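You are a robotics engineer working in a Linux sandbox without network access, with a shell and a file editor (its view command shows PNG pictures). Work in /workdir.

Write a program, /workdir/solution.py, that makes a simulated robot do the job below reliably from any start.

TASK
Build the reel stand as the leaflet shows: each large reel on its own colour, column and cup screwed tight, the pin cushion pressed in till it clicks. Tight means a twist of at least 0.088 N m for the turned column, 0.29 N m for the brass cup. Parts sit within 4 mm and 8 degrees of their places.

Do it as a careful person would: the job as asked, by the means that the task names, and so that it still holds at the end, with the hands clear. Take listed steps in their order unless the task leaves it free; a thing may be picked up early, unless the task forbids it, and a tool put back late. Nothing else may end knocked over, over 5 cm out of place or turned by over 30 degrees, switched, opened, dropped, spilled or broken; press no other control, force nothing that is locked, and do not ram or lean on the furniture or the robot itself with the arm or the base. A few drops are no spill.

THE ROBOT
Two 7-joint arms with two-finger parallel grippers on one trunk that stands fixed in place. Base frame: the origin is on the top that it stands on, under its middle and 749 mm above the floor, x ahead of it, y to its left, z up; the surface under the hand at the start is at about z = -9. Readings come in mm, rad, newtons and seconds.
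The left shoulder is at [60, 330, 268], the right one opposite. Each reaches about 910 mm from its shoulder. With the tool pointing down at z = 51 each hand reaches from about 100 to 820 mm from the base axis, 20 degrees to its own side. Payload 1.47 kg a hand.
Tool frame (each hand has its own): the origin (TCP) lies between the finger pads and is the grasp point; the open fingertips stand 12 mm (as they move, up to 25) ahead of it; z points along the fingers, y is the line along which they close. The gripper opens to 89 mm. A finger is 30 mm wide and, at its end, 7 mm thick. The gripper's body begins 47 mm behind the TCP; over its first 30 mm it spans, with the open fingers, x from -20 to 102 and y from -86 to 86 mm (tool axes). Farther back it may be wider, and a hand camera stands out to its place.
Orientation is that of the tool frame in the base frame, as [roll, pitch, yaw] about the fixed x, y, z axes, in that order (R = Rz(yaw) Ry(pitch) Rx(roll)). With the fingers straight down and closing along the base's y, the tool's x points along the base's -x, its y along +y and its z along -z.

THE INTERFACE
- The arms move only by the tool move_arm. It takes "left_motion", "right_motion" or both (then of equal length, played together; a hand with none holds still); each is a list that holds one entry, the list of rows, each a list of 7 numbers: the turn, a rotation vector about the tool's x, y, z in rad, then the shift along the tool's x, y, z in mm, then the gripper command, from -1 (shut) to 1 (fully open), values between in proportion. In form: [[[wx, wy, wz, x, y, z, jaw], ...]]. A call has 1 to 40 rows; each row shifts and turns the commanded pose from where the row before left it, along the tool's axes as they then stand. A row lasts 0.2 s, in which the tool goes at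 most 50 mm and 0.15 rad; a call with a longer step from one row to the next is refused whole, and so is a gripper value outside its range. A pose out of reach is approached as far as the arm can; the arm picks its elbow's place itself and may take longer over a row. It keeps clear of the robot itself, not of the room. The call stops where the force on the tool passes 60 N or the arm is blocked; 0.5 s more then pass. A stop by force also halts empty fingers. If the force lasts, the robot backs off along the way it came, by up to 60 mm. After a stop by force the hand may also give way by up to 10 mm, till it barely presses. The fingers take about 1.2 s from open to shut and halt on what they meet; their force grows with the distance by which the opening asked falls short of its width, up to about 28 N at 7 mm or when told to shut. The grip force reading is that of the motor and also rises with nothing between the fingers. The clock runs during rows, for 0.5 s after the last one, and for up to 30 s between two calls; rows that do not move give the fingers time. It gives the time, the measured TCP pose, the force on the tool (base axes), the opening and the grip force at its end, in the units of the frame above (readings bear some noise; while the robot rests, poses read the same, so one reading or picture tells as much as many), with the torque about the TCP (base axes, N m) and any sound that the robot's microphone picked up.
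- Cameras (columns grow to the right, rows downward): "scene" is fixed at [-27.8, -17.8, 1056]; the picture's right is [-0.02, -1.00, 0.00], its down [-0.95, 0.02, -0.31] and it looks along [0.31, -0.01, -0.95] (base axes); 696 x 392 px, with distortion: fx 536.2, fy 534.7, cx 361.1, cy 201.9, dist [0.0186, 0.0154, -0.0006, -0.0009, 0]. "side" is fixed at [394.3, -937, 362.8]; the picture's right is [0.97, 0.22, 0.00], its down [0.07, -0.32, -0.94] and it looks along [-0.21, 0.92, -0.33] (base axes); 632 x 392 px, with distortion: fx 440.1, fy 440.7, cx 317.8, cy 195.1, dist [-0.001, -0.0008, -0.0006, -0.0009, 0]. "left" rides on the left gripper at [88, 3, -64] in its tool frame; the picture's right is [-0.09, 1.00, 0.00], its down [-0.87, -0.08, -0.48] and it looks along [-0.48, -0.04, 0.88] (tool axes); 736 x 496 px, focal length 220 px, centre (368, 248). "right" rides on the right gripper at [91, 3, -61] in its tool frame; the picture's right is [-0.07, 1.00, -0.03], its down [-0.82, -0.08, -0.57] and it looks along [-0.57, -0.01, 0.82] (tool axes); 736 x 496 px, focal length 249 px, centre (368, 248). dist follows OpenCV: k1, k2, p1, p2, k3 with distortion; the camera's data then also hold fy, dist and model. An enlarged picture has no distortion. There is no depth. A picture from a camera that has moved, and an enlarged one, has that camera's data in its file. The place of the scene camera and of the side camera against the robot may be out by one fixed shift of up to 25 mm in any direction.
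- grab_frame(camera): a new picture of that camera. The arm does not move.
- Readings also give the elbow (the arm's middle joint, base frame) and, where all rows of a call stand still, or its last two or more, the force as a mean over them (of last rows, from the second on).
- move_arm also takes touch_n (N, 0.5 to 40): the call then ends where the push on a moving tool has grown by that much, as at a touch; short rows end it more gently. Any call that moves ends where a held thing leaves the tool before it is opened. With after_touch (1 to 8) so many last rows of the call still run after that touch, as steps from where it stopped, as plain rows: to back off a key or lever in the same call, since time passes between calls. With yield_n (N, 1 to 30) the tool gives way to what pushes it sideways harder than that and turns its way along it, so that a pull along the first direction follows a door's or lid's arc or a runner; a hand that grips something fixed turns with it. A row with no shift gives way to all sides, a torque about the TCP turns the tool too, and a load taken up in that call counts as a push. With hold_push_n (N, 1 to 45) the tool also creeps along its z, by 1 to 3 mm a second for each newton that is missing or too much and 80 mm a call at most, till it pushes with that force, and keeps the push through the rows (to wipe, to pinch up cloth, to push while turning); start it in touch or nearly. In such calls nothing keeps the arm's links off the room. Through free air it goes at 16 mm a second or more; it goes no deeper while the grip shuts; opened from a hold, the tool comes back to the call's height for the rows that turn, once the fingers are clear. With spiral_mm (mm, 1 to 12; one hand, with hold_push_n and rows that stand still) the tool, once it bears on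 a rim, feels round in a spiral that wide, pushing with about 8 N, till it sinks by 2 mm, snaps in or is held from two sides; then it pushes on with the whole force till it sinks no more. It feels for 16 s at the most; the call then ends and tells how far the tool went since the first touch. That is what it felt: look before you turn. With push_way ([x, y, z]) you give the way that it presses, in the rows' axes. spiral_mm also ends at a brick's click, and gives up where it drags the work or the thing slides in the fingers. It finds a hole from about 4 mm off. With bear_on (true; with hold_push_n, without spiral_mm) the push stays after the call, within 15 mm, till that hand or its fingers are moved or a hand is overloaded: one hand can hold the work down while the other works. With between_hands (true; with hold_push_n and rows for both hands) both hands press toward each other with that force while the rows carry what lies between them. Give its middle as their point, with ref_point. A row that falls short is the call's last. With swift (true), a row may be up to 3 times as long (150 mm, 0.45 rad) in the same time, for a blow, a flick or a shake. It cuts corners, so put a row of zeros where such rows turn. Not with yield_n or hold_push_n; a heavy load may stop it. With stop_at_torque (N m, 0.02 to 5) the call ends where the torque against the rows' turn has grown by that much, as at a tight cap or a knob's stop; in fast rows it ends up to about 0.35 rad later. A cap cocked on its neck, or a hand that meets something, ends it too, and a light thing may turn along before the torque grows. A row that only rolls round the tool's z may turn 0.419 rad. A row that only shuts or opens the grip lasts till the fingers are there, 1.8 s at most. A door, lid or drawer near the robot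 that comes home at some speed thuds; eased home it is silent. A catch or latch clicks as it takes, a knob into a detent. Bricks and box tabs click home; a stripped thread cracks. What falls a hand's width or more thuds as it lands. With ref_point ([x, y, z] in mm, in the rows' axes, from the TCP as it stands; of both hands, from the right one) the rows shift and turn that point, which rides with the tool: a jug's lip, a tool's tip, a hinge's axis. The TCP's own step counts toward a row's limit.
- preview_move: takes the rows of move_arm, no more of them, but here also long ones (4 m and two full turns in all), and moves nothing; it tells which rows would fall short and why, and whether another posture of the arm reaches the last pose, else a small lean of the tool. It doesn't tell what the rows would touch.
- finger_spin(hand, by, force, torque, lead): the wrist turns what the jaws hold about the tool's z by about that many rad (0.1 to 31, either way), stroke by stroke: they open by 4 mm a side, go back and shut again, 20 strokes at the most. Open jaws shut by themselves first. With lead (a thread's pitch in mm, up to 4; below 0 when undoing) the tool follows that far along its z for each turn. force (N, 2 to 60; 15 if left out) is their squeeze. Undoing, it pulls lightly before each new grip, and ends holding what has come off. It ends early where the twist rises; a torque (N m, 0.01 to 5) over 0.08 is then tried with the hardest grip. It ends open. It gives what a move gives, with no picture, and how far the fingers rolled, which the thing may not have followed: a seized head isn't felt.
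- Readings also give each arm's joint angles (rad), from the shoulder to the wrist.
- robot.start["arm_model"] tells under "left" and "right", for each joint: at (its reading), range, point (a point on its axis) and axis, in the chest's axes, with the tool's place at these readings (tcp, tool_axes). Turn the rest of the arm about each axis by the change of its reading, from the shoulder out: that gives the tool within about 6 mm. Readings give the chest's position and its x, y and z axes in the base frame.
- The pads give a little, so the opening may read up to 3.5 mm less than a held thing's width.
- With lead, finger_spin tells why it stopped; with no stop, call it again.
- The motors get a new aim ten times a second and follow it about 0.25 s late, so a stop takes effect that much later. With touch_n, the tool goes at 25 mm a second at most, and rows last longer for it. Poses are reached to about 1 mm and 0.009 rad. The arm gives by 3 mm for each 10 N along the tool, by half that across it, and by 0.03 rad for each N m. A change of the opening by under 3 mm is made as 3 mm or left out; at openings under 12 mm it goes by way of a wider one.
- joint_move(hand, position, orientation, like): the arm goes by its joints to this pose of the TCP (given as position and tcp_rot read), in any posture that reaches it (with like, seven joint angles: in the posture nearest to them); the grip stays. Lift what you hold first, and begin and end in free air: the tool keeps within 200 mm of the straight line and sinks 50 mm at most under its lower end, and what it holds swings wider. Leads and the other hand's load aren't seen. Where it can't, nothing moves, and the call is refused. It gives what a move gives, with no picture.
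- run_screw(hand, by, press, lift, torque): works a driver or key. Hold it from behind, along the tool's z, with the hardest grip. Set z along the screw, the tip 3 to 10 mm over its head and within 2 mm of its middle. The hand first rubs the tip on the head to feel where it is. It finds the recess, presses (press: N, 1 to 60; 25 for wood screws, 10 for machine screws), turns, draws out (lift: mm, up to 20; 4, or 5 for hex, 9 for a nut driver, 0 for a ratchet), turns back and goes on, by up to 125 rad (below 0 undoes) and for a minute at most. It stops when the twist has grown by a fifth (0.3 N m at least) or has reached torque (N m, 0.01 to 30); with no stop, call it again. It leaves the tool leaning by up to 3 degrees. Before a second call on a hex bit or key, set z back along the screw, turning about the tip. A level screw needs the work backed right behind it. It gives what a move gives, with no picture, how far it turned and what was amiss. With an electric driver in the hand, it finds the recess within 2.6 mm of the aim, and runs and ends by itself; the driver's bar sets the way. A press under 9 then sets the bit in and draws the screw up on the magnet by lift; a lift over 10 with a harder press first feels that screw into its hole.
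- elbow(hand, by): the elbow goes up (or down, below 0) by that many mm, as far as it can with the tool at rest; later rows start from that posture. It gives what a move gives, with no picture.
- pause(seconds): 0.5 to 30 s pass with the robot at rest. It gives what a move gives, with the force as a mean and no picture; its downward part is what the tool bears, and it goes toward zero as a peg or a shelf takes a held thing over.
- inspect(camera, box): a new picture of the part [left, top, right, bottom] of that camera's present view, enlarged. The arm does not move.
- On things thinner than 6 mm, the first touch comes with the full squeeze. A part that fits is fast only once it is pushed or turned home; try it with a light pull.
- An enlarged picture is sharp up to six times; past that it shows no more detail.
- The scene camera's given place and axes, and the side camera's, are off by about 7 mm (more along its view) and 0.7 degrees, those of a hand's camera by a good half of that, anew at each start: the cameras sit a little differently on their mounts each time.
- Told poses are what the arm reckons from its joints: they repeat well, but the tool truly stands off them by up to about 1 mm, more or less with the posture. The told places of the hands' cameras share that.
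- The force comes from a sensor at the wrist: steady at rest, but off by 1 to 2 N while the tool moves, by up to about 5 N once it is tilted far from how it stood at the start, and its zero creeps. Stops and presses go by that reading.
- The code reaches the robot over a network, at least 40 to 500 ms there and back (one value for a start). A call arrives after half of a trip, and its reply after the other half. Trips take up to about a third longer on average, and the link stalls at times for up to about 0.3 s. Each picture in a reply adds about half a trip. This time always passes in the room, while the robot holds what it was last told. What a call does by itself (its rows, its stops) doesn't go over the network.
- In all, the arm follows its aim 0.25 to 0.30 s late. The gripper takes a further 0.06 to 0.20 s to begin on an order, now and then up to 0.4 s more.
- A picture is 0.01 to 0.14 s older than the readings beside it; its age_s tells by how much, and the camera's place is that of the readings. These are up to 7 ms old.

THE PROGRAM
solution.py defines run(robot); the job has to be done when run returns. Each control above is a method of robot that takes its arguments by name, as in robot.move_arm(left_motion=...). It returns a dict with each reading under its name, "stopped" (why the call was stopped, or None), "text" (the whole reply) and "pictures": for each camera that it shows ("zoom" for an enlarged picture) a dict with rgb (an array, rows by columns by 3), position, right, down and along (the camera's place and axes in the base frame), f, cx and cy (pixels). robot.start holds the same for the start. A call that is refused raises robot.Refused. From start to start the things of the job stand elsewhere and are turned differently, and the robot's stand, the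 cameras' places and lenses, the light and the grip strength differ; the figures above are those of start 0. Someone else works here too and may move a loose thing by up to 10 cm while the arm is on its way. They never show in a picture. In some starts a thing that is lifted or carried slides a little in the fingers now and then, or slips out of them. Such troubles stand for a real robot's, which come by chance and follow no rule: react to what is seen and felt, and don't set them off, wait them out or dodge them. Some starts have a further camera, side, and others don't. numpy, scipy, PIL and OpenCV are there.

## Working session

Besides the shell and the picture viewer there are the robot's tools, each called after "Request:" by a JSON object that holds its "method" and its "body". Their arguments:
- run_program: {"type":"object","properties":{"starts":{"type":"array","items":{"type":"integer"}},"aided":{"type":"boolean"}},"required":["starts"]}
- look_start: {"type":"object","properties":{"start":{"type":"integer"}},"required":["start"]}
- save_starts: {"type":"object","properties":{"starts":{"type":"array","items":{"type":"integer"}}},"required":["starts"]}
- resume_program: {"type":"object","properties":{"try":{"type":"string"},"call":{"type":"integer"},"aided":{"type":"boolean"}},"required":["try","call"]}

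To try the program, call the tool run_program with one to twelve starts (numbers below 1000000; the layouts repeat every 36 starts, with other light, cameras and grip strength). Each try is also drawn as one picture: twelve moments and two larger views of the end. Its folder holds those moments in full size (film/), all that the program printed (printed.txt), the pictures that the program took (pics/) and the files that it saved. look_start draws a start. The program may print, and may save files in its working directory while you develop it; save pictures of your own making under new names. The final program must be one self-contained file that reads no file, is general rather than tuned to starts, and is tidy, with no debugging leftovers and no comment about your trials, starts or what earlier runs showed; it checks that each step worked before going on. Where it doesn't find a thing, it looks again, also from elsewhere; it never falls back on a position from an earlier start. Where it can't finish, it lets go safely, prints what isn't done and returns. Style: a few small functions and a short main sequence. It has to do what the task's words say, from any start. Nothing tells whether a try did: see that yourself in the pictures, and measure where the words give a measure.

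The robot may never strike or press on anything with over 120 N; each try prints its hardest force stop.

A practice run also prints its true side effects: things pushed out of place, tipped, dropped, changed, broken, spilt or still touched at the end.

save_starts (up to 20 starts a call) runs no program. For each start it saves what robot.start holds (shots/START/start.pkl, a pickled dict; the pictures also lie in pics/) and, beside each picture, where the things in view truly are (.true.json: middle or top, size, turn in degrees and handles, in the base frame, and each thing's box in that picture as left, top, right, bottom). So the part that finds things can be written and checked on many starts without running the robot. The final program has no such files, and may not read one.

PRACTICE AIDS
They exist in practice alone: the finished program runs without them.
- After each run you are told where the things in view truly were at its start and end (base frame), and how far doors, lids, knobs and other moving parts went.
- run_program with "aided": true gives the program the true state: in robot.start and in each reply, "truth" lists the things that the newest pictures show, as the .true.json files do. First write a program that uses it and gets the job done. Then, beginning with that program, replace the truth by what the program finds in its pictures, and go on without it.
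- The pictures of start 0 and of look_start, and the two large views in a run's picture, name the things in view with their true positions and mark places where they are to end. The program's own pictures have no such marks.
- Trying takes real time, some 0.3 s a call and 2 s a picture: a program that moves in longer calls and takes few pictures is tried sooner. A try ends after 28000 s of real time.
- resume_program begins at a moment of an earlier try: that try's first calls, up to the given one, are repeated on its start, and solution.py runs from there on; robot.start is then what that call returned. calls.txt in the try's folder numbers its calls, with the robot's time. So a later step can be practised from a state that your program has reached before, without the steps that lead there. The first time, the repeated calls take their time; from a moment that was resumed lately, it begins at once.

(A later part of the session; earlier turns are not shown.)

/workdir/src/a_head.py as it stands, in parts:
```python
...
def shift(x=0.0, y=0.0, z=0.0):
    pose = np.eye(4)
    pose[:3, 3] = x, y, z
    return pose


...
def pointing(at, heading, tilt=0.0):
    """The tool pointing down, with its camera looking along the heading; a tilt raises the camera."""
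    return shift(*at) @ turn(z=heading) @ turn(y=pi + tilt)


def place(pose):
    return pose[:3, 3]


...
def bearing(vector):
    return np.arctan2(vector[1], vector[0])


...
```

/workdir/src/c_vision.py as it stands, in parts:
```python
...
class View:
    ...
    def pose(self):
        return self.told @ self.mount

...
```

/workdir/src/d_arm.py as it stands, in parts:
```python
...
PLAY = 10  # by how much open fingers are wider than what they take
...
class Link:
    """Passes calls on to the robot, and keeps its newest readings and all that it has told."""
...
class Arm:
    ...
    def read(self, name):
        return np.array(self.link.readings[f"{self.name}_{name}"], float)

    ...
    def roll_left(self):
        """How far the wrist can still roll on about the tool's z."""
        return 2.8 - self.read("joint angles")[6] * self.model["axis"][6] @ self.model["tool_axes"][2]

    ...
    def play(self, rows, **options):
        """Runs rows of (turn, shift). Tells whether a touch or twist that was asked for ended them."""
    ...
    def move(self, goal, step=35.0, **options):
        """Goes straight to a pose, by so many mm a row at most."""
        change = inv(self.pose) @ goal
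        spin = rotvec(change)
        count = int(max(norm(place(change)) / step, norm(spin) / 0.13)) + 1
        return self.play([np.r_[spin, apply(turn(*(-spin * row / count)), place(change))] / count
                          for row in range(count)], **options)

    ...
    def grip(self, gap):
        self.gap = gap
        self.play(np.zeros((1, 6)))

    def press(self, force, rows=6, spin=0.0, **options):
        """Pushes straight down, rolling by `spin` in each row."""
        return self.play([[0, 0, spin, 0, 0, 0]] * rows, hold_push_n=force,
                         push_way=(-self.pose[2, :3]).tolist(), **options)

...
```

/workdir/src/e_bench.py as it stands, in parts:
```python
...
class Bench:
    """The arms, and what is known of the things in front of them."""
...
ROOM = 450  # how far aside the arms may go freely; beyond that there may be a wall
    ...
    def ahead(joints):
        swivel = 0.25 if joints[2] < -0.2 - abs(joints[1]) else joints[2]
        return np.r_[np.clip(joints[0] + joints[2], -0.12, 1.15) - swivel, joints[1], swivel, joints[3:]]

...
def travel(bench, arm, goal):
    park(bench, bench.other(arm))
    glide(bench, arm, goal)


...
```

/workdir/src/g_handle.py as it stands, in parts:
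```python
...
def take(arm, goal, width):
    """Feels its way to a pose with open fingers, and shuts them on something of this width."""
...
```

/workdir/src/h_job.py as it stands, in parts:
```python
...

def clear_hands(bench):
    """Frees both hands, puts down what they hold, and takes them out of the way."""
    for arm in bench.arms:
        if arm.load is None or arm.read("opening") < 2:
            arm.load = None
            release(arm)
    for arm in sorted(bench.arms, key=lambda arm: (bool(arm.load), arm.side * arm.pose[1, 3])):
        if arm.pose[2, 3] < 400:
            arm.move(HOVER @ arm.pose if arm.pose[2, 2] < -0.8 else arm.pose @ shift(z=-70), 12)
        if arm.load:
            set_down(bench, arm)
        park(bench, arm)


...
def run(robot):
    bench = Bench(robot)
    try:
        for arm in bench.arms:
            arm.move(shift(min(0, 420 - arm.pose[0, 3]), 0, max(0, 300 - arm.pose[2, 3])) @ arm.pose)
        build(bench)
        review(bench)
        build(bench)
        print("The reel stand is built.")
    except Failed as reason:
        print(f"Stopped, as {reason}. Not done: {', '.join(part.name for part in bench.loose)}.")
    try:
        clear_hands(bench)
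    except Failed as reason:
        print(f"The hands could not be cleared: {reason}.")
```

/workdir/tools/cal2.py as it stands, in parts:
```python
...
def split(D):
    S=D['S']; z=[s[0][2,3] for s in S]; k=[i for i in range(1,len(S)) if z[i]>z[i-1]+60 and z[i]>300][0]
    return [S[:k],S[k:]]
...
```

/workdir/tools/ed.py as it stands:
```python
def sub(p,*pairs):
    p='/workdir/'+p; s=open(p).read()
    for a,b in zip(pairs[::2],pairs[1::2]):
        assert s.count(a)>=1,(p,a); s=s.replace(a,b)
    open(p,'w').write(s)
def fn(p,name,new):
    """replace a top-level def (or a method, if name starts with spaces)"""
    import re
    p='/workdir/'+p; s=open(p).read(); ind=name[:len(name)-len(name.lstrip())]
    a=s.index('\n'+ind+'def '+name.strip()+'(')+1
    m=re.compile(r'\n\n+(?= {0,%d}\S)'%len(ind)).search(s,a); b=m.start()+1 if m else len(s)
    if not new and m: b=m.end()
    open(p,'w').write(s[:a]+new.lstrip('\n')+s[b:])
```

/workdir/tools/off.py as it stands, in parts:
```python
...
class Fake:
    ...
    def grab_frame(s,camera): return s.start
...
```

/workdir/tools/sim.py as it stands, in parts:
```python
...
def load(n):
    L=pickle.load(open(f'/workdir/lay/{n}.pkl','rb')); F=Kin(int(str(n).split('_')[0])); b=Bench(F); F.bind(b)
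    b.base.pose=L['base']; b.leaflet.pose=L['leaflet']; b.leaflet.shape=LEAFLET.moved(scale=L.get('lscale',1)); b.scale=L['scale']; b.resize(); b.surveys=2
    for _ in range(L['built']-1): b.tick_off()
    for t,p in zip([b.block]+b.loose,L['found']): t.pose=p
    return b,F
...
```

```bash
cd /workdir; cat runs/043_start305/log.txt; head -20 runs/043_start305/calls.txt | cut -c1-200; echo; grep -nE "PART|locate (base|tier|cup)|seated (tier|cup)|stroke" runs/043_start302/log.txt | cut -c1-150
```

```text
4       r p [474.7, -89.7, 336.6] j7 -2.618 F [-0.4, 0.2, -0.1] Tz 0.0 o 89.0 g 0.1   the arm was blocked (forearm on somethi
16   done clear_hands
1 0.2 s grab_frame
2 0.6 s grab_frame
3 1.9 s move_arm
4 3.9 s move_arm
5 4.9 s move_arm
6 5.9 s move_arm
7 7.9 s move_arm
8 11.8 s joint_move
9 13.0 s joint_move
10 13.9 s move_arm
11 15.0 s joint_move
12 17.0 s move_arm
13 21.0 s joint_move
14 22.0 s joint_move
15 23.0 s move_arm
16 26.4 s joint_move

1:4 PART column t 3.6 cpu 0
11:121    locate base r q 0.90 at [288.6 -27.2  -6.6] moved [0.2 0.2] 0.0
15:131    locate base r q 0.87 at [288.6 -27.8  -6.6] moved [-0.1 -0.6] 0.0
36:156    stroke twist 0.05
58:182    stroke twist 0.05
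80:208    stroke twist 0.05
102:234    stroke twist 0.1
108:244    stroke twist 0.3
110:247    locate base r q 0.87 at [288.4 -27.6  -6.6] moved [-0.1  0.3] -0.1
112:248 PART large reel t 408.7 cpu 45
118:270    locate base l q 0.86 at [288.4 -27.3  -6.6] moved [0.  0.3] 0.1
121:276    locate base l q 0.85 at [288.5 -27.1  -6.6] moved [0.  0.1] -0.0
123:277 PART large reel t 465.8 cpu 52
129:296    locate base r q 0.87 at [288.4 -27.4  -6.6] moved [-0.1 -0.3] 0.0
132:302    locate base r q 0.83 at [288.4 -27.2  -6.6] moved [-0.   0.2] -0.0
134:303 PART large reel t 517.9 cpu 60
140:322    locate base l q 0.86 at [287.8 -27.6  -6.6] moved [-0.5 -0.3] -0.1
143:328    locate base l q 0.87 at [287.7 -27.7  -6.6] moved [-0.1 -0.1] -0.1
145:329 PART large reel t 571.4 cpu 67
151:347    locate base r q 0.85 at [288.4 -28.1  -6.6] moved [ 0.6 -0.4] 0.1
154:353    locate base r q 0.84 at [288.6 -27.9  -6.6] moved [0.2 0.2] 0.1
156:354 PART large reel t 622.8 cpu 75
162:368    locate base r q 0.86 at [288.8 -27.6  -6.6] moved [0.2 0.2] 0.0
165:374    locate base r q 0.82 at [288.5 -27.5  -6.6] moved [-0.3  0.2] -0.1
167:375 PART tier t 663.2 cpu 82
169:387    locate tier l q 0.93 at [ 201.8 -219.9   -6.6] moved [-1.   0.5] -0.3
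173:398    locate base l q 0.82 at [287.8 -27.6  -6.6] moved [-0.7 -0.1] 0.1
176:404    locate base l q 0.77 at [288.2 -27.6  -6.6] moved [ 0.4 -0. ] -0.2
177:405    seated tier q 0.93 [ 0.1  0.6  0.2 -0. ] 
178:405 PART cup t 718.2 cpu 87
180:409    locate cup l q 0.96 at [481.2  98.7  -6.6] moved [-0.3 -0.3] 3.5
184:418    locate tier l q 0.95 at [288.1 -27.9  85.5] moved [-0.1 -0.3] 0.2
188:431    locate tier r q 0.95 at [288.1 -28.3  85.5] moved [ 0.1 -0.4] -0.1
211:458    stroke twist 0.05
232:483    stroke twist 0.05
254:509    stroke twist 0.05
276:535    stroke twist 0.12
313:576    stroke twist 0.47
315:579    locate tier r q 0.89 at [285.7 -22.7  85.5] moved [-2.4  5.6] -0.2
316:580    seated cup q 0.95 [ 0.5  0.  -0.1 -3.4] 
317:580 PART pin t 985.2 cpu 95
323:594    locate tier r q 0.94 at [286.  -22.8  85.5] moved [ 0.3 -0.1] -0.1
328:601    locate tier r q 0.95 at [285.5 -22.9  85.5] moved [-0.5 -0.1] -0.0
332:608    locate tier r q 0.94 at [286.  -23.1  85.5] moved [ 0.5 -0.2] 0.1
334:609 PART pin t 1045.2 cpu 100
340:623    locate tier r q 0.95 at [285.4 -23.1  85.5] moved [-0.6  0. ] 0.3
343:629    locate tier r q 0.94 at [285.2 -23.   85.5] moved [-0.2  0.1] -0.0
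345:630 PART pin t 1084.7 cpu 106
351:644    locate tier r q 0.93 at [285.1 -23.   85.5] moved [-0.1 -0. ] -0.2
355:651    locate tier r q 0.90 at [285.3 -23.1  85.5] moved [ 0.2 -0.1] 1.3
357:652 PART pin t 1126.5 cpu 112
363:666    locate tier r q 0.92 at [285.6 -23.1  85.5] moved [0.3 0. ] -0.0
366:672    locate tier r q 0.92 at [285.7 -23.3  85.5] moved [ 0.1 -0.2] -0.3
368:673 PART small reel t 1166.0 cpu 118
374:692    locate tier l q 0.91 at [285.  -22.7  85.5] moved [-0.7  0.6] 0.7
377:698    locate tier l q 0.92 at [285.2 -22.9  85.5] moved [ 0.3 -0.2] -0.4
379:699 PART small reel t 1218.2 cpu 124
385:715    locate tier l q 0.90 at [285.2 -22.6  85.5] moved [-0.1  0.3] -0.3
388:721    locate tier l q 0.85 at [285.3 -22.2  85.5] moved [0.1 0.4] 0.2
390:722 PART small reel t 1261.0 cpu 130
396:737    locate tier l q 0.92 at [285.  -23.2  85.5] moved [-0.3 -1. ] 0.2
399:743    locate tier l q 0.88 at [284.9 -23.3  85.5] moved [-0.  -0.1] -0.1
401:744 PART small reel t 1305.7 cpu 136
407:764    locate tier r q 0.87 at [285.7 -23.4  85.5] moved [ 0.8 -0.1] 0.1
410:770    locate tier r q 0.86 at [285.6 -23.4  85.5] moved [-0.2 -0. ] -0.1
412:771 PART cushion t 1358.9 cpu 142
414:775    locate tier r q 0.89 at [285.6 -23.   85.5] moved [0.1 0.4] -0.1
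417:782    stroke twist 0.26
424:798    locate cup r q 0.97 at [285.2 -22.5 114.2] moved [-0.4  0.5] 3.2
428:807    locate cup r q 0.93 at [285.  -22.8 114.2] moved [-0.2 -0.3] 1.5
433:812    locate cup r q 0.88 at [285.2 -22.5 114.2] moved [0.2 0.4] 0.2
436:817    locate tier r q 0.84 at [285.6 -22.8  85.5] moved [ 0.4 -0.3] -6.5
437:818    locate tier r q 0.89 at [285.6 -22.8  85.5] moved [ 0.  -0.1] 0.1
440:823    locate tier r q 0.88 at [285.6 -22.8  85.5] moved [-0.   0.1] 0.0
441:824    locate tier r q 0.86 at [285.5 -22.8  85.5] moved [-0.1 -0. ] 0.0
444:829    locate tier r q 0.88 at [285.9 -23.   85.5] moved [ 0.4 -0.3] 0.0
445:830    locate tier r q 0.88 at [285.9 -23.1  85.5] moved [ 0. -0.] 0.0
448:835    locate tier r q 0.88 at [285.5 -22.9  85.5] moved [-0.4  0.2] 0.2
449:836    locate tier r q 0.89 at [285.5 -22.9  85.5] moved [ 0.  -0.1] 0.0
```

View /workdir/runs/043_start305/film.png

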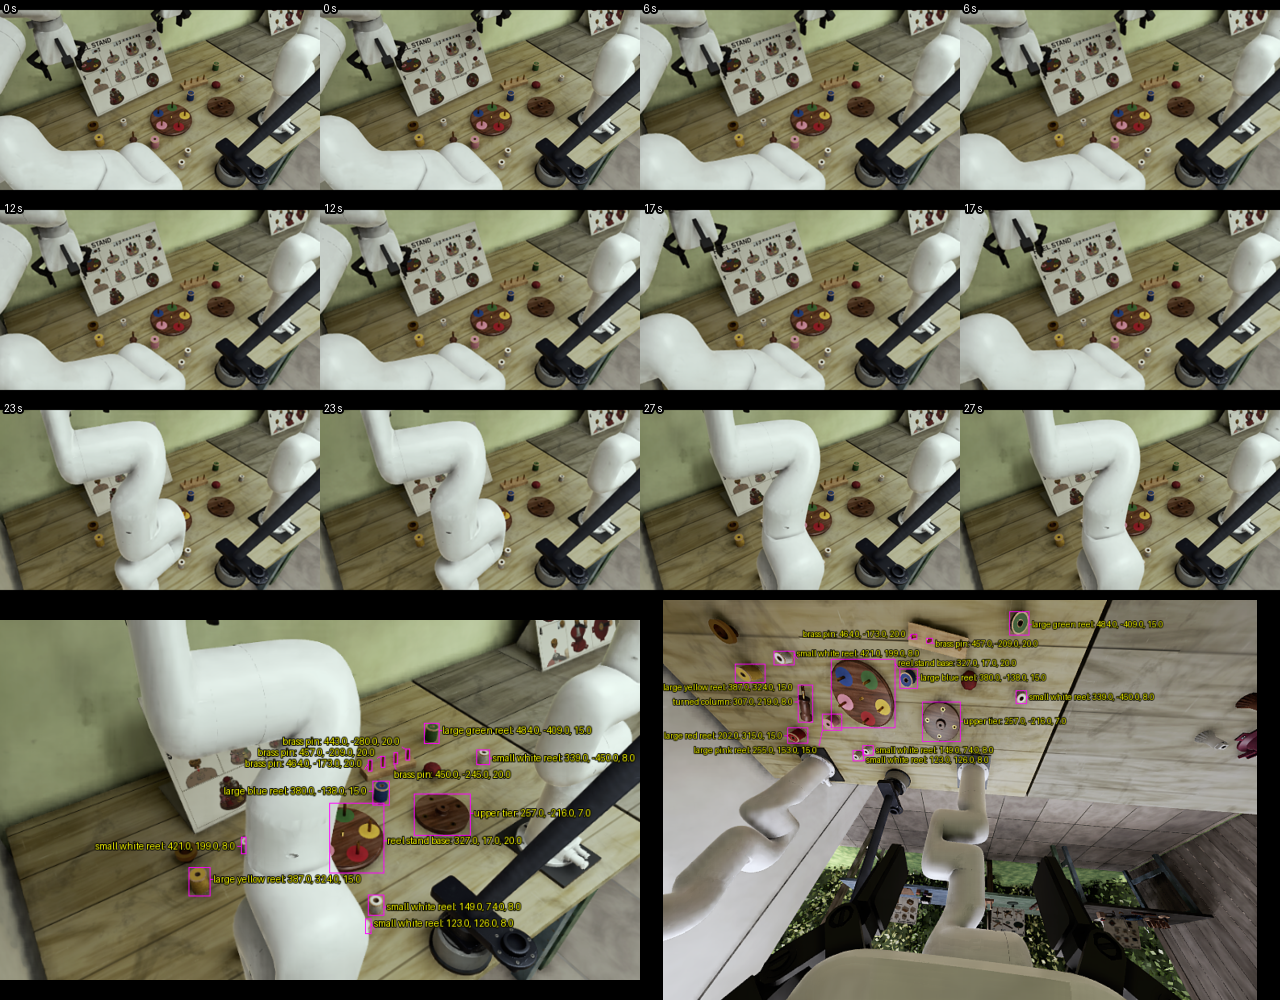

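Request:
{"method": "save_starts", "body": {"starts": [305]}}

```text
shots/305: start.pkl, pics/000_scene.true.json, pics/000_right.true.json, pics/000_left.true.json, pics/000_side.true.json
```

```bash
cd /workdir; python3 - <<'EOF'
import pickle,glob,numpy as np
np.set_printoptions(precision=2,suppress=True,linewidth=220)
for f in sorted(glob.glob('shots/*/start.pkl'),key=lambda s:(int(s.split('/')[1])%36,int(s.split('/')[1]))):
    d=pickle.load(open(f,'rb')); n=int(f.split('/')[1])
    print(n%36,n,'L',np.int32(d['left_position']),'el',np.int32(d['left_elbow']),np.array(d['left_joint angles'])[:4],'R',np.int32(d['right_position']),'el',np.int32(d['right_elbow']))
EOF
sed -n 252,316p runs/043_start302/log.txt | cut -c1-110; sed -n 412,437p runs/043_start302/log.txt | cut -c1-150
```

```text
0 0 L [460  48 246] el [116 293 557] [0.44 0.05 0.18 1.92] R [ 351 -300  342] el [  18 -539  476]
0 36 L [462  22 288] el [127 286 555] [0.43 0.1  0.24 1.76] R [ 446 -351  301] el [  64 -529  489]
1 1 L [381 262 332] el [ -7 431 539] [ 0.8  -0.58 -0.43  2.21] R [458 -63 240] el [ 109 -296  560]
2 2 L [444 128 267] el [ 75 337 564] [ 0.81 -0.15 -0.31  2.08] R [ 418 -198  284] el [  54 -421  551]
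3 3 L [411 210 259] el [ 60 450 540] [ 1.25 -0.52 -0.78  2.29] R [ 475 -121  280] el [  93 -310  562]
3 39 L [406 221 287] el [ 52 458 536] [ 1.23 -0.56 -0.74  2.24] R [ 433 -161  273] el [  72 -383  560]
3 75 L [405 223 275] el [  7 374 558] [ 0.54 -0.4  -0.2   2.29] R [ 446 -122  243] el [  78 -325  565]
4 4 L [ 83 623 248] el [ 36 199 535] [-1.42 -0.64 -0.06  2.54] R [462 -18 240] el [ 131 -279  552]
5 5 L [366 282 322] el [-36 416 535] [ 0.59 -0.61 -0.32  2.29] R [461 -30 317] el [ 121 -288  556]
6 6 L [342 190 338] el [ -5 435 538] [ 0.89 -0.59 -0.31  2.23] R [ 435 -154  238] el [  78 -372  561]
7 7 L [459  55 243] el [114 294 559] [0.43 0.04 0.17 1.95] R [ 417 -486  270] el [  63 -251  555]
8 8 L [428 174 301] el [ 73 409 554] [ 1.28 -0.38 -0.74  2.1 ] R [ 359 -154  334] el [  31 -426  548]
9 9 L [387 253 284] el [  1 435 539] [ 0.85 -0.56 -0.49  2.33] R [459 -59 256] el [ 109 -296  559]
10 10 L [372 275 333] el [-19 438 534] [ 0.77 -0.62 -0.43  2.24] R [389 -43 295] el [  65 -320  565]
11 11 L [357 159 331] el [ 12 409 550] [ 0.87 -0.48 -0.27  2.18] R [ 463 -253  251] el [ 109 -493  511]
12 12 L [483 426 281] el [ 83 280 560] [-1.2  -0.24  0.89  2.04] R [461 -25 272] el [ 125 -284  555]
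13 13 L [441 138 269] el [ 71 342 565] [ 0.82 -0.18 -0.33  2.1 ] R [ 410 -212  295] el [  46 -434  546]
14 14 L [427 274 296] el [ 49 474 529] [ 1.23 -0.61 -0.84  2.18] R [ 362 -148  330] el [  31 -415  551]
15 15 L [412 441 323] el [ 30 250 553] [-0.92 -0.43  0.49  2.13] R [462   6 310] el [ 139 -271  549]
16 16 L [462  -8 285] el [141 271 549] [0.52 0.16 0.2  1.68] R [ 446 -459  247] el [  69 -274  560]
17 17 L [462 411 232] el [ 63 291 563] [-0.82 -0.24  0.57  2.24] R [ 447 -119  237] el [  82 -320  564]
17 305 L [458 357 324] el [ 87 539 478] [ 1.49 -0.87 -1.03  1.98] R [497 -89 335] el [ 126 -301  557]
18 18 L [418 261 282] el [ 13 392 555] [ 0.67 -0.42 -0.4   2.25] R [384 -74 292] el [  51 -341  565]
19 19 L [419 482 322] el [ 42 283 561] [-0.82 -0.32  0.36  2.07] R [460  39 269] el [ 152 -254  541]
20 20 L [439 303 260] el [101 557 456] [ 1.55 -0.96 -1.06  2.2 ] R [459 -54 238] el [ 115 -294  557]
21 21 L [373 119 337] el [ 43 390 559] [ 1.02 -0.37 -0.35  2.07] R [ 366 -137  332] el [  35 -405  554]
22 22 L [442 135 272] el [ 72 342 564] [ 0.81 -0.17 -0.32  2.09] R [ 430 -170  290] el [  67 -392  559]
23 23 L [411 211 292] el [107 509 500] [ 1.6  -0.76 -0.94  2.18] R [ 450 -103  261] el [  84 -313  564]
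24 24 L [458 -61 216] el [163 237 531] [0.7  0.31 0.08 1.69] R [ 408 -493  253] el [  56 -259  557]
25 25 L [463  -1 292] el [138 277 550] [0.45 0.15 0.27 1.68] R [ 446 -460  268] el [  71 -261  557]
26 26 L [416 282 329] el [ 41 477 526] [ 1.19 -0.64 -0.77  2.12] R [ 372 -119  313] el [  40 -387  559]
27 27 L [452 454 273] el [ 59 293 562] [-0.83 -0.25  0.48  2.14] R [461 -33 274] el [ 120 -289  556]
28 28 L [379 264 292] el [-11 435 536] [ 0.79 -0.59 -0.46  2.33] R [383 -78 338] el [  49 -343  564]
29 29 L [440 142 285] el [ 67 348 564] [ 0.83 -0.19 -0.34  2.07] R [ 364 -142  336] el [  33 -411  553]
30 30 L [507  25 253] el [170 284 540] [0.21 0.25 0.44 1.69] R [ 430 -503  342] el [  68 -281  562]
31 31 L [456 449 258] el [ 71 275 561] [-1.09 -0.28  0.73  2.16] R [457  70 269] el [ 160 -236  531]
32 32 L [371 125 340] el [ 25 374 560] [ 0.76 -0.36 -0.15  2.07] R [ 435 -271  290] el [  85 -515  500]
32 248 L [479 113 281] el [100 307 562] [ 0.39 -0.02  0.08  1.91] R [ 358 -156  326] el [  31 -428  547]
33 33 L [357 158 347] el [ 14 407 551] [ 0.88 -0.47 -0.27  2.13] R [ 389 -249  287] el [  24 -470  528]
33 213 L [424 185 268] el [ 70 421 550] [ 1.27 -0.41 -0.77  2.21] R [ 401 -231  262] el [  36 -451  538]
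34 34 L [447 114 285] el [ 77 324 564] [ 0.59 -0.12 -0.08  2.  ] R [ 403 -315  302] el [  50 -540  478]
35 35 L [536  38 268] el [194 292 531] [0.07 0.33 0.58 1.56] R [ 459 -404  325] el [  60 -253  556]
508       r p [288.2, -28.2, 155.9] j7 2.578 F [0.0, -0.3, 3.0] Tz 0.03 o 44.8 g 27.0  
509       r p [288.1, -28.3, 155.8] j7 2.836 F [-0.4, 0.6, 4.2] Tz 0.03 o 44.8 g 27.1  
509    stroke twist 0.05
515    took 44.0 of 45.0 off [ 0.2  0.6 -0.6]
516       r p [288.0, -27.6, 156.4] j7 -2.346 F [-0.7, -0.5, 8.7] Tz 0.03 o 44.0 g 27.2  
517       r p [287.9, -27.6, 156.4] j7 -2.309 F [-0.6, -0.3, 8.6] Tz 0.03 o 44.0 g 27.1  
518       r p [287.8, -27.5, 156.3] j7 -2.012 F [0.5, 1.9, 4.4] Tz 0.03 o 44.0 g 27.1  
519       r p [288.0, -27.5, 156.3] j7 -1.721 F [-0.1, 3.9, 1.9] Tz 0.04 o 44.0 g 27.2  
520       r p [287.9, -27.4, 156.2] j7 -1.429 F [0.9, 1.8, 4.0] Tz 0.04 o 44.0 g 27.0  
521       r p [288.0, -27.3, 156.2] j7 -1.131 F [1.1, 1.9, 4.2] Tz 0.03 o 44.0 g 27.1  
522       r p [288.0, -27.4, 156.1] j7 -0.841 F [1.7, 2.8, 1.9] Tz 0.03 o 44.0 g 27.6  
523       r p [288.1, -27.4, 156.0] j7 -0.559 F [0.7, 1.8, 3.8] Tz 0.03 o 44.0 g 26.7  
524       r p [288.2, -27.5, 156.0] j7 -0.271 F [0.4, 1.6, 4.1] Tz 0.04 o 44.0 g 27.0  
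525       r p [288.2, -27.6, 155.9] j7 0.023 F [0.5, 1.7, 4.5] Tz 0.04 o 44.0 g 27.1  
526       r p [288.2, -27.9, 155.9] j7 0.316 F [0.3, 2.2, 4.3] Tz 0.03 o 44.0 g 27.1  
527       r p [288.2, -27.9, 155.9] j7 0.606 F [0.6, 1.6, 4.3] Tz 0.02 o 44.0 g 26.6  
528       r p [288.2, -27.9, 155.8] j7 0.89 F [0.6, 2.0, 4.2] Tz 0.04 o 44.0 g 27.0  
529       r p [288.4, -28.0, 155.8] j7 1.182 F [0.0, 1.5, 3.0] Tz 0.03 o 44.0 g 26.4  
530       r p [288.2, -28.0, 155.7] j7 1.463 F [0.4, 0.4, 5.8] Tz 0.03 o 44.0 g 27.1  
531       r p [288.2, -28.0, 155.6] j7 1.751 F [0.2, 2.1, 3.3] Tz 0.04 o 44.0 g 27.1  
532       r p [288.2, -28.0, 155.6] j7 2.025 F [-0.1, 0.7, 6.1] Tz 0.03 o 44.0 g 27.0  
533       r p [288.2, -28.0, 155.5] j7 2.297 F [-0.2, 1.0, 4.0] Tz 0.02 o 44.0 g 26.7  
534       r p [288.1, -28.0, 155.4] j7 2.573 F [0.2, 0.7, 4.3] Tz 0.05 o 44.0 g 26.9  
535       r p [288.2, -27.9, 155.4] j7 2.604 F [-1.4, -0.9, 9.4] Tz 0.12 o 44.0 g 26.3  
535    stroke twist 0.12
541    took 44.5 of 45.0 off [1.1 0.2 0.6]
542       r p [286.5, -29.5, 151.3] j7 -2.416 F [-5.1, -7.9, 9.2] Tz 0.07 o 44.5 g 27.0  
543       r p [286.6, -29.6, 151.3] j7 -2.381 F [-4.5, -6.8, 6.9] Tz 0.06 o 44.5 g 27.1  
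544       r p [286.6, -29.8, 151.2] j7 -2.339 F [-4.8, -7.0, 7.0] Tz 0.07 o 44.5 g 27.3  
545       r p [286.7, -29.9, 151.2] j7 -2.304 F [-5.4, -8.0, 9.2] Tz 0.07 o 44.5 g 26.8  
546       r p [286.7, -30.0, 151.2] j7 -2.265 F [-5.3, -8.1, 8.9] Tz 0.07 o 44.5 g 26.9  
547       r p [287.0, -29.1, 151.2] j7 -2.222 F [-4.9, -7.8, 9.0] Tz 0.05 o 44.5 g 27.2  
548       r p [287.0, -29.3, 151.2] j7 -2.185 F [-3.4, -5.7, 8.1] Tz 0.05 o 44.5 g 26.8  
549       r p [287.0, -29.3, 151.2] j7 -2.142 F [-5.2, -8.1, 9.2] Tz 0.07 o 44.5 g 27.1  
550       r p [287.0, -29.5, 151.2] j7 -2.1 F [-5.2, -8.0, 9.0] Tz 0.07 o 44.5 g 26.8  
551       r p [287.0, -29.6, 151.2] j7 -2.063 F [-4.6, -6.9, 7.2] Tz 0.06 o 44.5 g 27.3  
552       r p [287.0, -29.7, 151.1] j7 -2.026 F [-3.3, -7.5, 7.0] Tz 0.06 o 44.5 g 27.4  
553       r p [286.9, -29.8, 151.1] j7 -1.988 F [-3.3, -9.0, 9.0] Tz 0.07 o 44.5 g 27.2  
554       r p [286.9, -29.9, 151.1] j7 -1.943 F [-3.3, -8.9, 8.9] Tz 0.08 o 44.5 g 26.9  
555       r p [286.8, -30.0, 151.1] j7 -1.908 F [-3.0, -8.8, 8.8] Tz 0.08 o 44.0 g 27.0  
556       r p [286.8, -30.2, 151.1] j7 -1.866 F [-3.2, -9.0, 8.8] Tz 0.08 o 44.0 g 27.7  
557       r p [287.4, -28.9, 151.1] j7 -1.826 F [-1.6, -6.2, 8.0] Tz 0.06 o 44.0 g 27.3  
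558       r p [287.4, -29.1, 151.1] j7 -1.784 F [-3.7, -5.8, 7.9] Tz 0.06 o 44.0 g 27.1  
559       r p [287.4, -29.3, 151.1] j7 -1.745 F [-3.8, -5.5, 7.9] Tz 0.05 o 44.0 g 27.1  
560       r p [287.5, -29.1, 150.9] j7 -1.712 F [-2.0, -6.3, 7.5] Tz 0.04 o 44.0 g 27.0  
561       r p [287.4, -29.2, 150.9] j7 -1.669 F [-2.5, -7.9, 8.0] Tz 0.07 o 44.0 g 27.0  
562       r p [287.3, -29.3, 150.9] j7 -1.634 F [-2.6, -7.9, 7.4] Tz 0.06 o 44.0 g 26.1  
563       r p [287.5, -28.8, 150.9] j7 -1.592 F [-5.6, -8.6, 10.4] Tz 0.07 o 44.0 g 26.5  
564       r p [287.4, -29.0, 150.9] j7 -1.557 F [-4.3, -6.7, 7.6] Tz 0.07 o 44.0 g 26.4  
565       r p [287.3, -29.0, 150.9] j7 -1.517 F [-5.2, -7.2, 9.8] Tz 0.08 o 44.0 g 27.2  
566       r p [287.2, -29.2, 150.9] j7 -1.477 F [-4.6, -6.2, 8.0] Tz 0.08 o 44.0 g 26.4  
567       r p [287.1, -29.2, 150.9] j7 -1.436 F [-4.6, -6.1, 7.9] Tz 0.1 o 44.0 g 26.3  
568       r p [287.1, -28.6, 150.9] j7 -1.398 F [-4.3, -5.9, 7.8] Tz 0.13 o 44.0 g 27.0  
569       r p [287.0, -28.7, 150.9] j7 -1.361 F [-4.2, -6.3, 7.8] Tz 0.17 o 44.0 g 26.1  
570       r p [286.9, -28.7, 150.9] j7 -1.323 F [-4.2, -6.3, 8.0] Tz 0.2 o 44.0 g 26.9  
571       r p [286.8, -28.8, 150.9] j7 -1.285 F [-4.1, -6.8, 8.0] Tz 0.25 o 44.0 g 26.9  
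572       r p [286.7, -28.7, 150.9] j7 -1.243 F [-3.7, -6.3, 7.8] Tz 0.32 o 44.0 g 26.5  
573       r p [287.0, -28.0, 150.7] j7 -1.204 F [-4.8, -3.6, 7.6] Tz 0.31 o 44.0 g 26.8  
574       r p [286.8, -28.1, 150.7] j7 -1.171 F [-5.0, -4.2, 9.4] Tz 0.4 o 44.0 g 26.4  
575       r p [286.7, -28.1, 150.7] j7 -1.131 F [-4.5, -3.2, 7.2] Tz 0.43 o 44.0 g 25.8  
576       r p [287.1, -27.3, 151.0] j7 -1.091 F [-3.1, -0.8, 5.5] Tz 0.47 o 44.0 g 26.5  
576    stroke twist 0.47
578   done screw
579    locate tier r q 0.89 at [285.7 -22.7  85.5] moved [-2.4  5.6] -0.2
580    seated cup q 0.95 [ 0.5  0.  -0.1 -3.4] 
771 PART cushion t 1358.9 cpu 142
774   hover the cup right [285.6 -23.4 160.2] tilt 0.00 rank 0 cost 3.9 of 2 ()
775    locate tier r q 0.89 at [285.6 -23.   85.5] moved [0.1 0.4] -0.1
781    took 44.8 of 45.0 off [-0.4  0.4 -0.3]
782       r p [286.3, -22.5, 160.4] j7 -2.447 F [-1.5, -2.6, 10.2] Tz 0.27 o 44.8 g 27.4  
782    stroke twist 0.26
784   done screw
787   hover the cushion right [ 522.1 -369.8   29.1] tilt 0.00 rank 0 cost 3.6 of 286 (0,)
788    locate cushion r q 0.88 at [ 521.9 -370.3   -6.6] moved [-0.3 -0.5] 0.5
792    took 44.5 of 44.0 off [ 0.1 -0.4 -0.3]
797   hover the cushion's place right [285.6 -22.9 172.7] tilt 0.01 rank 0 cost 2.7 of 19 ()
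797    hold cushion  x [ 0.9  0.4 -0. ]
798    locate cup r q 0.97 at [285.2 -22.5 114.2] moved [-0.4  0.5] 3.2
801       r p [285.3, -22.1, 174.4] j7 0.169 F [-0.2, -1.0, 1.0] Tz 0.01 o 44.5 g 27.1   touch
803    inserted [0.  0.3 1.7]
806   hover the cushion right [285.2 -22.5 191.9] tilt 0.00 rank 0 cost 1.3 of 2 ()
807    locate cup r q 0.93 at [285.  -22.8 114.2] moved [-0.2 -0.3] 1.5
809       r p [285.1, -22.4, 195.1] j7 -0.323 F [0.0, -0.3, 0.9] Tz 0.0 o 0.0 g 21.8   touch
810     ['heard: snap']
810       r p [285.4, -22.1, 193.4] j7 -0.318 F [-7.2, -7.4, 24.7] Tz -0.01 o 0.0 g 21.9  
811   done press_home
812    locate cup r q 0.88 at [285.2 -22.5 114.2] moved [0.2 0.4] 0.2
813    seated cushion q 0.90 [-1.1 -1.1  2.1  2.4] 
816   hover the small reel right [240.3 -18.7 200.9] tilt 0.00 rank 0 cost 2.1 of 2 ()
817    locate tier r q 0.84 at [285.6 -22.8  85.5] moved [ 0.4 -0.3] -6.5
818    locate tier r q 0.89 at [285.6 -22.8  85.5] moved [ 0.  -0.1] 0.1
```

```bash
cd /workdir; cat > /tmp/e3.py <<'EOF'
exec(open('/workdir/tools/ed.py').read())
sub('src/h_job.py', """def clear_hands(bench):""", """def draw_in(arm):
    \"\"\"Takes the elbow away from a wall at the side, and the hand away from the leaflet ahead.\"\"\"
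    if abs(arm.read("elbow")[1]) > ROOM - 30:
        arm.link("elbow", hand=arm.name, by=100)
    arm.move(shift(min(0, 420 - arm.pose[0, 3]), 0, max(0, 300 - arm.pose[2, 3])) @ arm.pose)


def clear_hands(bench):""",
"""            arm.move(shift(min(0, 420 - arm.pose[0, 3]), 0, max(0, 300 - arm.pose[2, 3])) @ arm.pose)
        build""", """            with suppress(Failed):
                draw_in(arm)
        build""")
EOF
python3 /tmp/e3.py; cat > dev/first.py <<'EOF'

_c = Link.__call__
def _call2(self, control, **k):
    r = _c(self, control, **k)
    if control != 'grab_frame': print(control[:5], k.get('hand', 'l' if 'left_motion' in k else 'r')[0], np.int32(r['left_elbow'])[1:], np.int32(r['right_elbow'])[1:], r['stopped'] or '', end='; ')
    return r
Link.__call__ = _call2
def run(robot):
    bench = Bench(robot); print(robot.start['left_elbow'], robot.start['right_elbow'])
    for arm in bench.arms: draw_in(arm)
    travel(bench, bench.arms[0], pointing((330, 345, 400), pi, 0))
EOF
tools/mk dev/first.py
```

```text
1440 /workdir/solution.py
```

Request:
{"method": "run_program", "body": {"starts": [305,20,34], "aided": true}}

```text
start 305: the program ran to its end; ended at 17 s after 11 calls; force stops 0; side effects: none; picture: runs/045_start305/film.png
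truly, at the start (base frame, mm): reel stand base middle [327.0, 17.0, 20.0], turned -96.0 degrees; large red reel middle [202.0, 315.0, 15.0], turned 163.0 degrees; large yellow reel middle [387.0, 324.0, 15.0], turned -171.0 degrees; large green reel middle [484.0, -409.0, 15.0], turned 0.0 degrees; large blue reel middle [380.0, -138.0, 15.0], turned 144.0 degrees; large pink reel middle [255.0, 153.0, 15.0], turned 140.0 degrees; upper tier middle [257.0, -216.0, 7.0], turned -103.0 degrees; brass pin middle [464.0, -173.0, 20.0], turned 73.0 degrees; small white reel middle [149.0, 74.0, 8.0], turned 55.0 degrees; brass pin middle [457.0, -209.0, 20.0], turned -3.0 degrees; small white reel middle [339.0, -450.0, 8.0], turned 46.0 degrees; brass pin middle [450.0, -245.0, 20.0], turned -103.0 degrees; small white reel middle [421.0, 199.0, 8.0], turned -84.0 degrees; brass pin middle [443.0, -280.0, 20.0], turned 19.0 degrees; small white reel middle [123.0, 126.0, 8.0], turned -61.0 degrees; turned column middle [307.0, 219.0, 8.0], turned -26.0 degrees
truly, at the end (base frame, mm): reel stand base middle [327.0, 17.0, 20.0], turned -96.0 degrees; large red reel middle [202.0, 315.0, 15.0], turned 163.0 degrees; large yellow reel middle [387.0, 324.0, 15.0], turned -171.0 degrees; large green reel middle [484.0, -409.0, 15.0], turned 0.0 degrees; large blue reel middle [380.0, -138.0, 15.0], turned 144.0 degrees; large pink reel middle [255.0, 153.0, 15.0], turned 140.0 degrees; upper tier middle [257.0, -216.0, 7.0], turned -103.0 degrees; brass pin middle [464.0, -173.0, 20.0], turned 73.0 degrees; small white reel middle [149.0, 74.0, 8.0], turned 55.0 degrees; brass pin middle [457.0, -209.0, 20.0], turned -3.0 degrees; small white reel middle [339.0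, -450.0, 8.0], turned 46.0 degrees; brass pin middle [450.0, -245.0, 20.0], turned -103.0 degrees; small white reel middle [421.0, 199.0, 8.0], turned -84.0 degrees; brass pin middle [443.0, -280.0, 20.0], turned 19.0 degrees; small white reel middle [123.0, 126.0, 8.0], turned -61.0 degrees; turned column middle [307.0, 219.0, 8.0], turned -26.0 degrees
[87.1, 539.0, 478.1] [126.0, -301.0, 557.0]
elbow l [407 555] [-301  557] ; move_ l [429 542] [-301  557] ; move_ r [430 542] [-312  564] ; joint r [429 541] [-329  560] ; joint r [429 541] [-329  560] ; move_ r [429 541] [-329  561] ; joint r [429 541] [-330  561] ; joint l [293 531] [-330  561] ; move_ l [293 531] [-330  561] ;

start 20: the program ran to its end; ended at 20 s after 11 calls; force stops 0; side effects: none; picture: runs/045_start20/film.png
truly, at the start (base frame, mm): reel stand base middle [193.0, 145.0, 21.0], turned -166.0 degrees; large red reel middle [42.0, 231.0, 16.0], turned 137.0 degrees; large yellow reel middle [16.0, 79.0, 16.0], turned 127.0 degrees; large green reel middle [326.0, 40.0, 16.0], turned 148.0 degrees; large blue reel middle [346.0, 206.0, 16.0], turned 175.0 degrees; large pink reel middle [359.0, 432.0, 16.0], turned -146.0 degrees; upper tier middle [125.0, -99.0, 9.0], turned 75.0 degrees; brass pin middle [301.0, -34.0, 21.0], turned -53.0 degrees; small white reel middle [328.0, 157.0, 10.0], turned -159.0 degrees; brass pin middle [299.0, -67.0, 21.0], turned -74.0 degrees; small white reel middle [152.0, -318.0, 10.0], turned 117.0 degrees; brass pin middle [297.0, -101.0, 21.0], turned -22.0 degrees; small white reel middle [226.0, -19.0, 10.0], turned -128.0 degrees; brass pin middle [295.0, -134.0, 21.0], turned -136.0 degrees; small white reel middle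 [442.0, 327.0, 10.0], turned -123.0 degrees; turned column middle [348.0, 308.0, 10.0], turned -68.0 degrees
truly, at the end (base frame, mm): reel stand base middle [193.0, 145.0, 21.0], turned -166.0 degrees; large red reel middle [42.0, 231.0, 16.0], turned 137.0 degrees; large yellow reel middle [16.0, 79.0, 16.0], turned 127.0 degrees; large green reel middle [326.0, 40.0, 16.0], turned 148.0 degrees; large blue reel middle [346.0, 206.0, 16.0], turned 175.0 degrees; large pink reel middle [359.0, 432.0, 16.0], turned -146.0 degrees; upper tier middle [125.0, -99.0, 9.0], turned 75.0 degrees; brass pin middle [301.0, -34.0, 21.0], turned -53.0 degrees; small white reel middle [328.0, 157.0, 10.0], turned -159.0 degrees; brass pin middle [299.0, -67.0, 21.0], turned -74.0 degrees; small white reel middle [152.0, -318.0, 10.0], turned 117.0 degrees; brass pin middle [297.0, -101.0, 21.0], turned -22.0 degrees; small white reel middle [226.0, -19.0, 10.0], turned -128.0 degrees; brass pin middle [295.0, -134.0, 21.0], turned -136.0 degrees; small white reel middle [442.0, 327.0, 10.0], turned -123.0 degrees; turned column middle [348.0, 308.0, 10.0], turned -68.0 degrees
[101.1, 557.0, 456.9] [115.1, -294.3, 557.9]
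elbow l [415 551] [-294  557] ; move_ l [431 544] [-294  557] ; move_ r [429 543] [-310  565] ; joint r [429 543] [-329  561] ; joint r [429 543] [-329  561] ; move_ r [429 543] [-329  561] ; joint r [429 543] [-329  560] ; joint l [293 531] [-329  560] ; move_ l [293 532] [-329  560] ;

start 34: the program ran to its end; ended at 18 s after 11 calls; force stops 0; side effects: none; picture: runs/045_start34/film.png
truly, at the start (base frame, mm): reel stand base middle [320.0, 165.0, 28.0], turned -92.0 degrees; large red reel middle [153.0, 96.0, 23.0], turned -139.0 degrees; large yellow reel middle [475.0, 102.0, 23.0], turned 155.0 degrees; large green reel middle [344.0, 414.0, 23.0], turned 134.0 degrees; large blue reel middle [524.0, -229.0, 23.0], turned -135.0 degrees; large pink reel middle [257.0, 421.0, 23.0], turned -31.0 degrees; upper tier middle [168.0, -27.0, 14.0], turned -35.0 degrees; brass pin middle [386.0, -15.0, 28.0], turned -143.0 degrees; small white reel middle [328.0, -208.0, 15.0], turned 101.0 degrees; brass pin middle [381.0, -52.0, 28.0], turned -121.0 degrees; small white reel middle [366.0, 325.0, 15.0], turned 104.0 degrees; brass pin middle [376.0, -90.0, 28.0], turned 27.0 degrees; small white reel middle [164.0, -218.0, 15.0], turned 39.0 degrees; brass pin middle [371.0, -127.0, 28.0], turned 46.0 degrees; small white reel middle [518.0, 394.0, 15.0], turned -168.0 degrees; turned column middle [470.0, 198.0, 15.0], turned -30.0 degrees
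truly, at the end (base frame, mm): reel stand base middle [320.0, 165.0, 28.0], turned -92.0 degrees; large red reel middle [153.0, 96.0, 23.0], turned -139.0 degrees; large yellow reel middle [475.0, 102.0, 23.0], turned 155.0 degrees; large green reel middle [344.0, 414.0, 23.0], turned 134.0 degrees; large blue reel middle [524.0, -229.0, 23.0], turned -135.0 degrees; large pink reel middle [257.0, 421.0, 23.0], turned -31.0 degrees; upper tier middle [168.0, -27.0, 14.0], turned -35.0 degrees; brass pin middle [386.0, -15.0, 28.0], turned -143.0 degrees; small white reel middle [328.0, -208.0, 15.0], turned 101.0 degrees; brass pin middle [381.0, -52.0, 28.0], turned -121.0 degrees; small white reel middle [366.0, 325.0, 15.0], turned 104.0 degrees; brass pin middle [376.0, -90.0, 28.0], turned 27.0 degrees; small white reel middle [164.0, -218.0, 15.0], turned 39.0 degrees; brass pin middle [371.0, -127.0, 28.0], turned 46.0 degrees; small white reel middle [518.0, 394.0, 15.0], turned -168.0 degrees; turned column middle [470.0, 198.0, 15.0], turned -30.0 degrees
[77.0, 324.0, 564.8] [50.0, -540.8, 478.0]
move_ l [337 566] [-541  478] ; elbow r [337 566] [-362  553] ; move_ r [337 566] [-363  553] ; joint r [337 566] [-330  560] ; joint r [337 566] [-330  560] ; move_ r [337 566] [-330  560] ; joint r [337 566] [-330  560] ; joint l [295 532] [-330  560] ; move_ l [294 531] [-330  560] ;
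```

```bash
cd /workdir; cat > dev/re302.py <<'EOF'

def run(robot):
    bench = Bench(robot); arm = bench.arms[1]
    def T(tag):
        t = robot.grab_frame(camera='right')['truth']
        print(tag, arm.read('position'), arm.read('force'), arm.read('ft_torque'), arm.read('opening'), '|', '; '.join(f"{x['name'].split()[-1]} {x['centre']} y{x['yaw']} t{x['tilt']}" for x in t if x['name'].split()[-1] in ('base', 'tier', 'cup', 'column')))
    T('start'); width = 45; goal = arm.pose
    arm.grip(width + PLAY); T('open')
    back = arm.roll_left() - 5.5
    arm.play([[0, 0, back / 16, 0, 0, 0]] * 16 + [[0] * 6] * 5); T('back')
    take(arm, pointing(place(goal), bearing(-arm.pose[:, 0])), width); T('took')
    for i in range(36):
        arm.press(8, 2, .02)
        if i in (0, 1, 5, 10, 20, 26, 30, 35): T(i)
    arm.grip(width + PLAY); T('open')
EOF
tools/mk dev/re302.py; sed -n 533,543p runs/043_start302/calls.txt
```

```text
1444 /workdir/solution.py
533 920.9 s move_arm
534 922.2 s move_arm
535 923.5 s move_arm
536 925.4 s move_arm
537 930.5 s move_arm
538 931.6 s move_arm
539 932.7 s move_arm
540 933.8 s move_arm
541 936.0 s move_arm
542 937.9 s move_arm
543 939.2 s move_arm
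```

Request:
{"method": "resume_program", "body": {"try": "043_start302", "call": 535, "aided": true}}

```text
start 302: the program ran to its end; ended at 991 s after 58 calls; force stops 0; side effects: the hand isn't clear of rs cup; picture: runs/046_start302/film.png
truly, at the start (base frame, mm): reel stand base middle [289.0, -27.0, 21.0], turned -101.0 degrees; large red reel middle [158.0, 91.0, 16.0], turned -169.0 degrees; large yellow reel middle [425.0, -140.0, 16.0], turned -100.0 degrees; large green reel middle [440.0, 294.0, 16.0], turned -111.0 degrees; large blue reel middle [385.0, -386.0, 16.0], turned -171.0 degrees; large pink reel middle [429.0, 56.0, 16.0], turned 121.0 degrees; upper tier middle [203.0, -220.0, 8.0], turned -28.0 degrees; brass pin middle [370.0, -195.0, 21.0], turned -11.0 degrees; small white reel middle [366.0, 368.0, 9.0], turned -87.0 degrees; brass pin middle [380.0, -230.0, 21.0], turned 10.0 degrees; small white reel middle [368.0, 204.0, 9.0], turned 133.0 degrees; brass pin middle [391.0, -265.0, 21.0], turned -130.0 degrees; small white reel middle [495.0, 216.0, 9.0], turned -65.0 degrees; brass pin middle [402.0, -300.0, 21.0], turned -27.0 degrees; small white reel middle [448.0, -385.0, 9.0], turned 90.0 degrees; turned column middle [217.0, 229.0, 9.0], turned -137.0 degrees
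truly, at the end (base frame, mm): reel stand base middle [293.0, -31.0, 21.0], turned -116.0 degrees; large red reel middle [238.0, -3.0, 34.0], turned 149.0 degrees; large yellow reel middle [250.0, -74.0, 34.0], turned -129.0 degrees; large green reel middle [321.0, -86.0, 34.0], turned -153.0 degrees; large blue reel middle [354.0, -21.0, 34.0], turned -143.0 degrees; large pink reel middle [303.0, 30.0, 34.0], turned 134.0 degrees; upper tier middle [294.0, -31.0, 100.0], turned -149.0 degrees; brass pin middle [370.0, -195.0, 21.0], turned -11.0 degrees; small white reel middle [366.0, 368.0, 9.0], turned -87.0 degrees; brass pin middle [380.0, -230.0, 21.0], turned 10.0 degrees; small white reel middle [368.0, 204.0, 9.0], turned 133.0 degrees; brass pin middle [391.0, -265.0, 21.0], turned -130.0 degrees; small white reel middle [495.0, 216.0, 9.0], turned -65.0 degrees; brass pin middle [402.0, -300.0, 21.0], turned -27.0 degrees; small white reel middle [448.0, -385.0, 9.0], turned 90.0 degrees; turned column middle [293.0, -31.0, 68.0], turned 132.0 degrees
start [288.4 -27.8 155.4] [-1.4 -0.9  9.4] [0.07 0.32 0.12] 44.0 | base [288.0, -28.0, 21.0] y-101.0 t0; tier [288.0, -28.0, 100.0] y-11.0 t0; column [288.0, -28.0, 68.0] y147.0 t0
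open [288.3 -27.9 155.3] [ 0.6 -0.1  0.3] [0.04 0.05 0.  ] 55.2 | base [288.0, -28.0, 21.0] y-101.0 t0; tier [288.0, -28.0, 100.0] y-11.0 t0; column [288.0, -28.0, 68.0] y147.0 t0
back [288.2 -28.4 152.6] [ 0.4 -0.4 -0.1] [0.08 0.02 0.  ] 55.2 | base [288.0, -28.0, 21.0] y-101.0 t0; tier [288.0, -28.0, 100.0] y-11.0 t0; column [288.0, -28.0, 68.0] y147.0 t0
took [288.  -30.  151.5] [ 2.5 -1.1 -0.1] [-0.09 -0.02 -0.02] 44.0 | base [294.0, -29.0, 21.0] y-115.0 t0; tier [295.0, -28.0, 100.0] y-140.0 t0; column [294.0, -29.0, 68.0] y134.0 t0
0 [287.9 -29.6 151.4] [-2.7 -8.2  8.3] [-0.16  0.09 -0.02] 44.0 | base [294.0, -29.0, 21.0] y-115.0 t0; tier [295.0, -28.0, 100.0] y-147.0 t0; column [294.0, -29.0, 68.0] y134.0 t0
1 [288.  -29.4 151.4] [-3.7 -4.9  7.4] [-0.18 -0.11 -0.01] 44.0 | base [294.0, -29.0, 21.0] y-115.0 t0; tier [295.0, -28.0, 100.0] y-147.0 t0; column [294.0, -29.0, 68.0] y134.0 t0
5 [287.8 -28.3 151.4] [-2.9 -3.4  8.4] [-0.39 -0.02  0.  ] 43.5 | base [294.0, -29.0, 21.0] y-115.0 t0; tier [295.0, -28.0, 100.0] y-147.0 t0; column [295.0, -29.0, 68.0] y134.0 t0
10 [288.1 -27.1 151.3] [-2.3 -2.   9.3] [-0.27 -0.08  0.02] 43.5 | base [294.0, -29.0, 21.0] y-115.0 t0; tier [295.0, -28.0, 100.0] y-147.0 t0; column [295.0, -29.0, 68.0] y134.0 t0
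20 [289.2 -25.  151.2] [-0.8  2.7  7. ] [-0.15  0.13  0.05] 43.5 | base [295.0, -29.0, 21.0] y-115.0 t0; tier [295.0, -28.0, 100.0] y-147.0 t0; column [295.0, -29.0, 68.0] y134.0 t0
26 [290.1 -24.1 151.1] [2.9 4.9 6.9] [-0.07  0.13  0.24] 43.5 | base [295.0, -29.0, 21.0] y-115.0 t0; tier [295.0, -28.0, 100.0] y-147.0 t0; column [295.0, -29.0, 68.0] y134.0 t0
30 [290.6 -24.1 150.8] [2.5 3.6 8.6] [-0.02  0.1   0.38] 43.5 | base [294.0, -30.0, 21.0] y-115.0 t0; tier [295.0, -29.0, 100.0] y-148.0 t0; column [294.0, -30.0, 68.0] y133.0 t0
35 [290.9 -24.9 150.7] [4.1 2.6 7.2] [ 0.04 -0.17  0.56] 43.2 | base [293.0, -31.0, 21.0] y-116.0 t0; tier [294.0, -31.0, 100.0] y-149.0 t0; column [293.0, -31.0, 68.0] y132.0 t0
open [291.1 -24.8 150.7] [0.  0.2 0.4] [-0.01 -0.04 -0.01] 54.7 | base [293.0, -31.0, 21.0] y-116.0 t0; tier [294.0, -31.0, 100.0] y-149.0 t0; column [293.0, -31.0, 68.0] y132.0 t0
```

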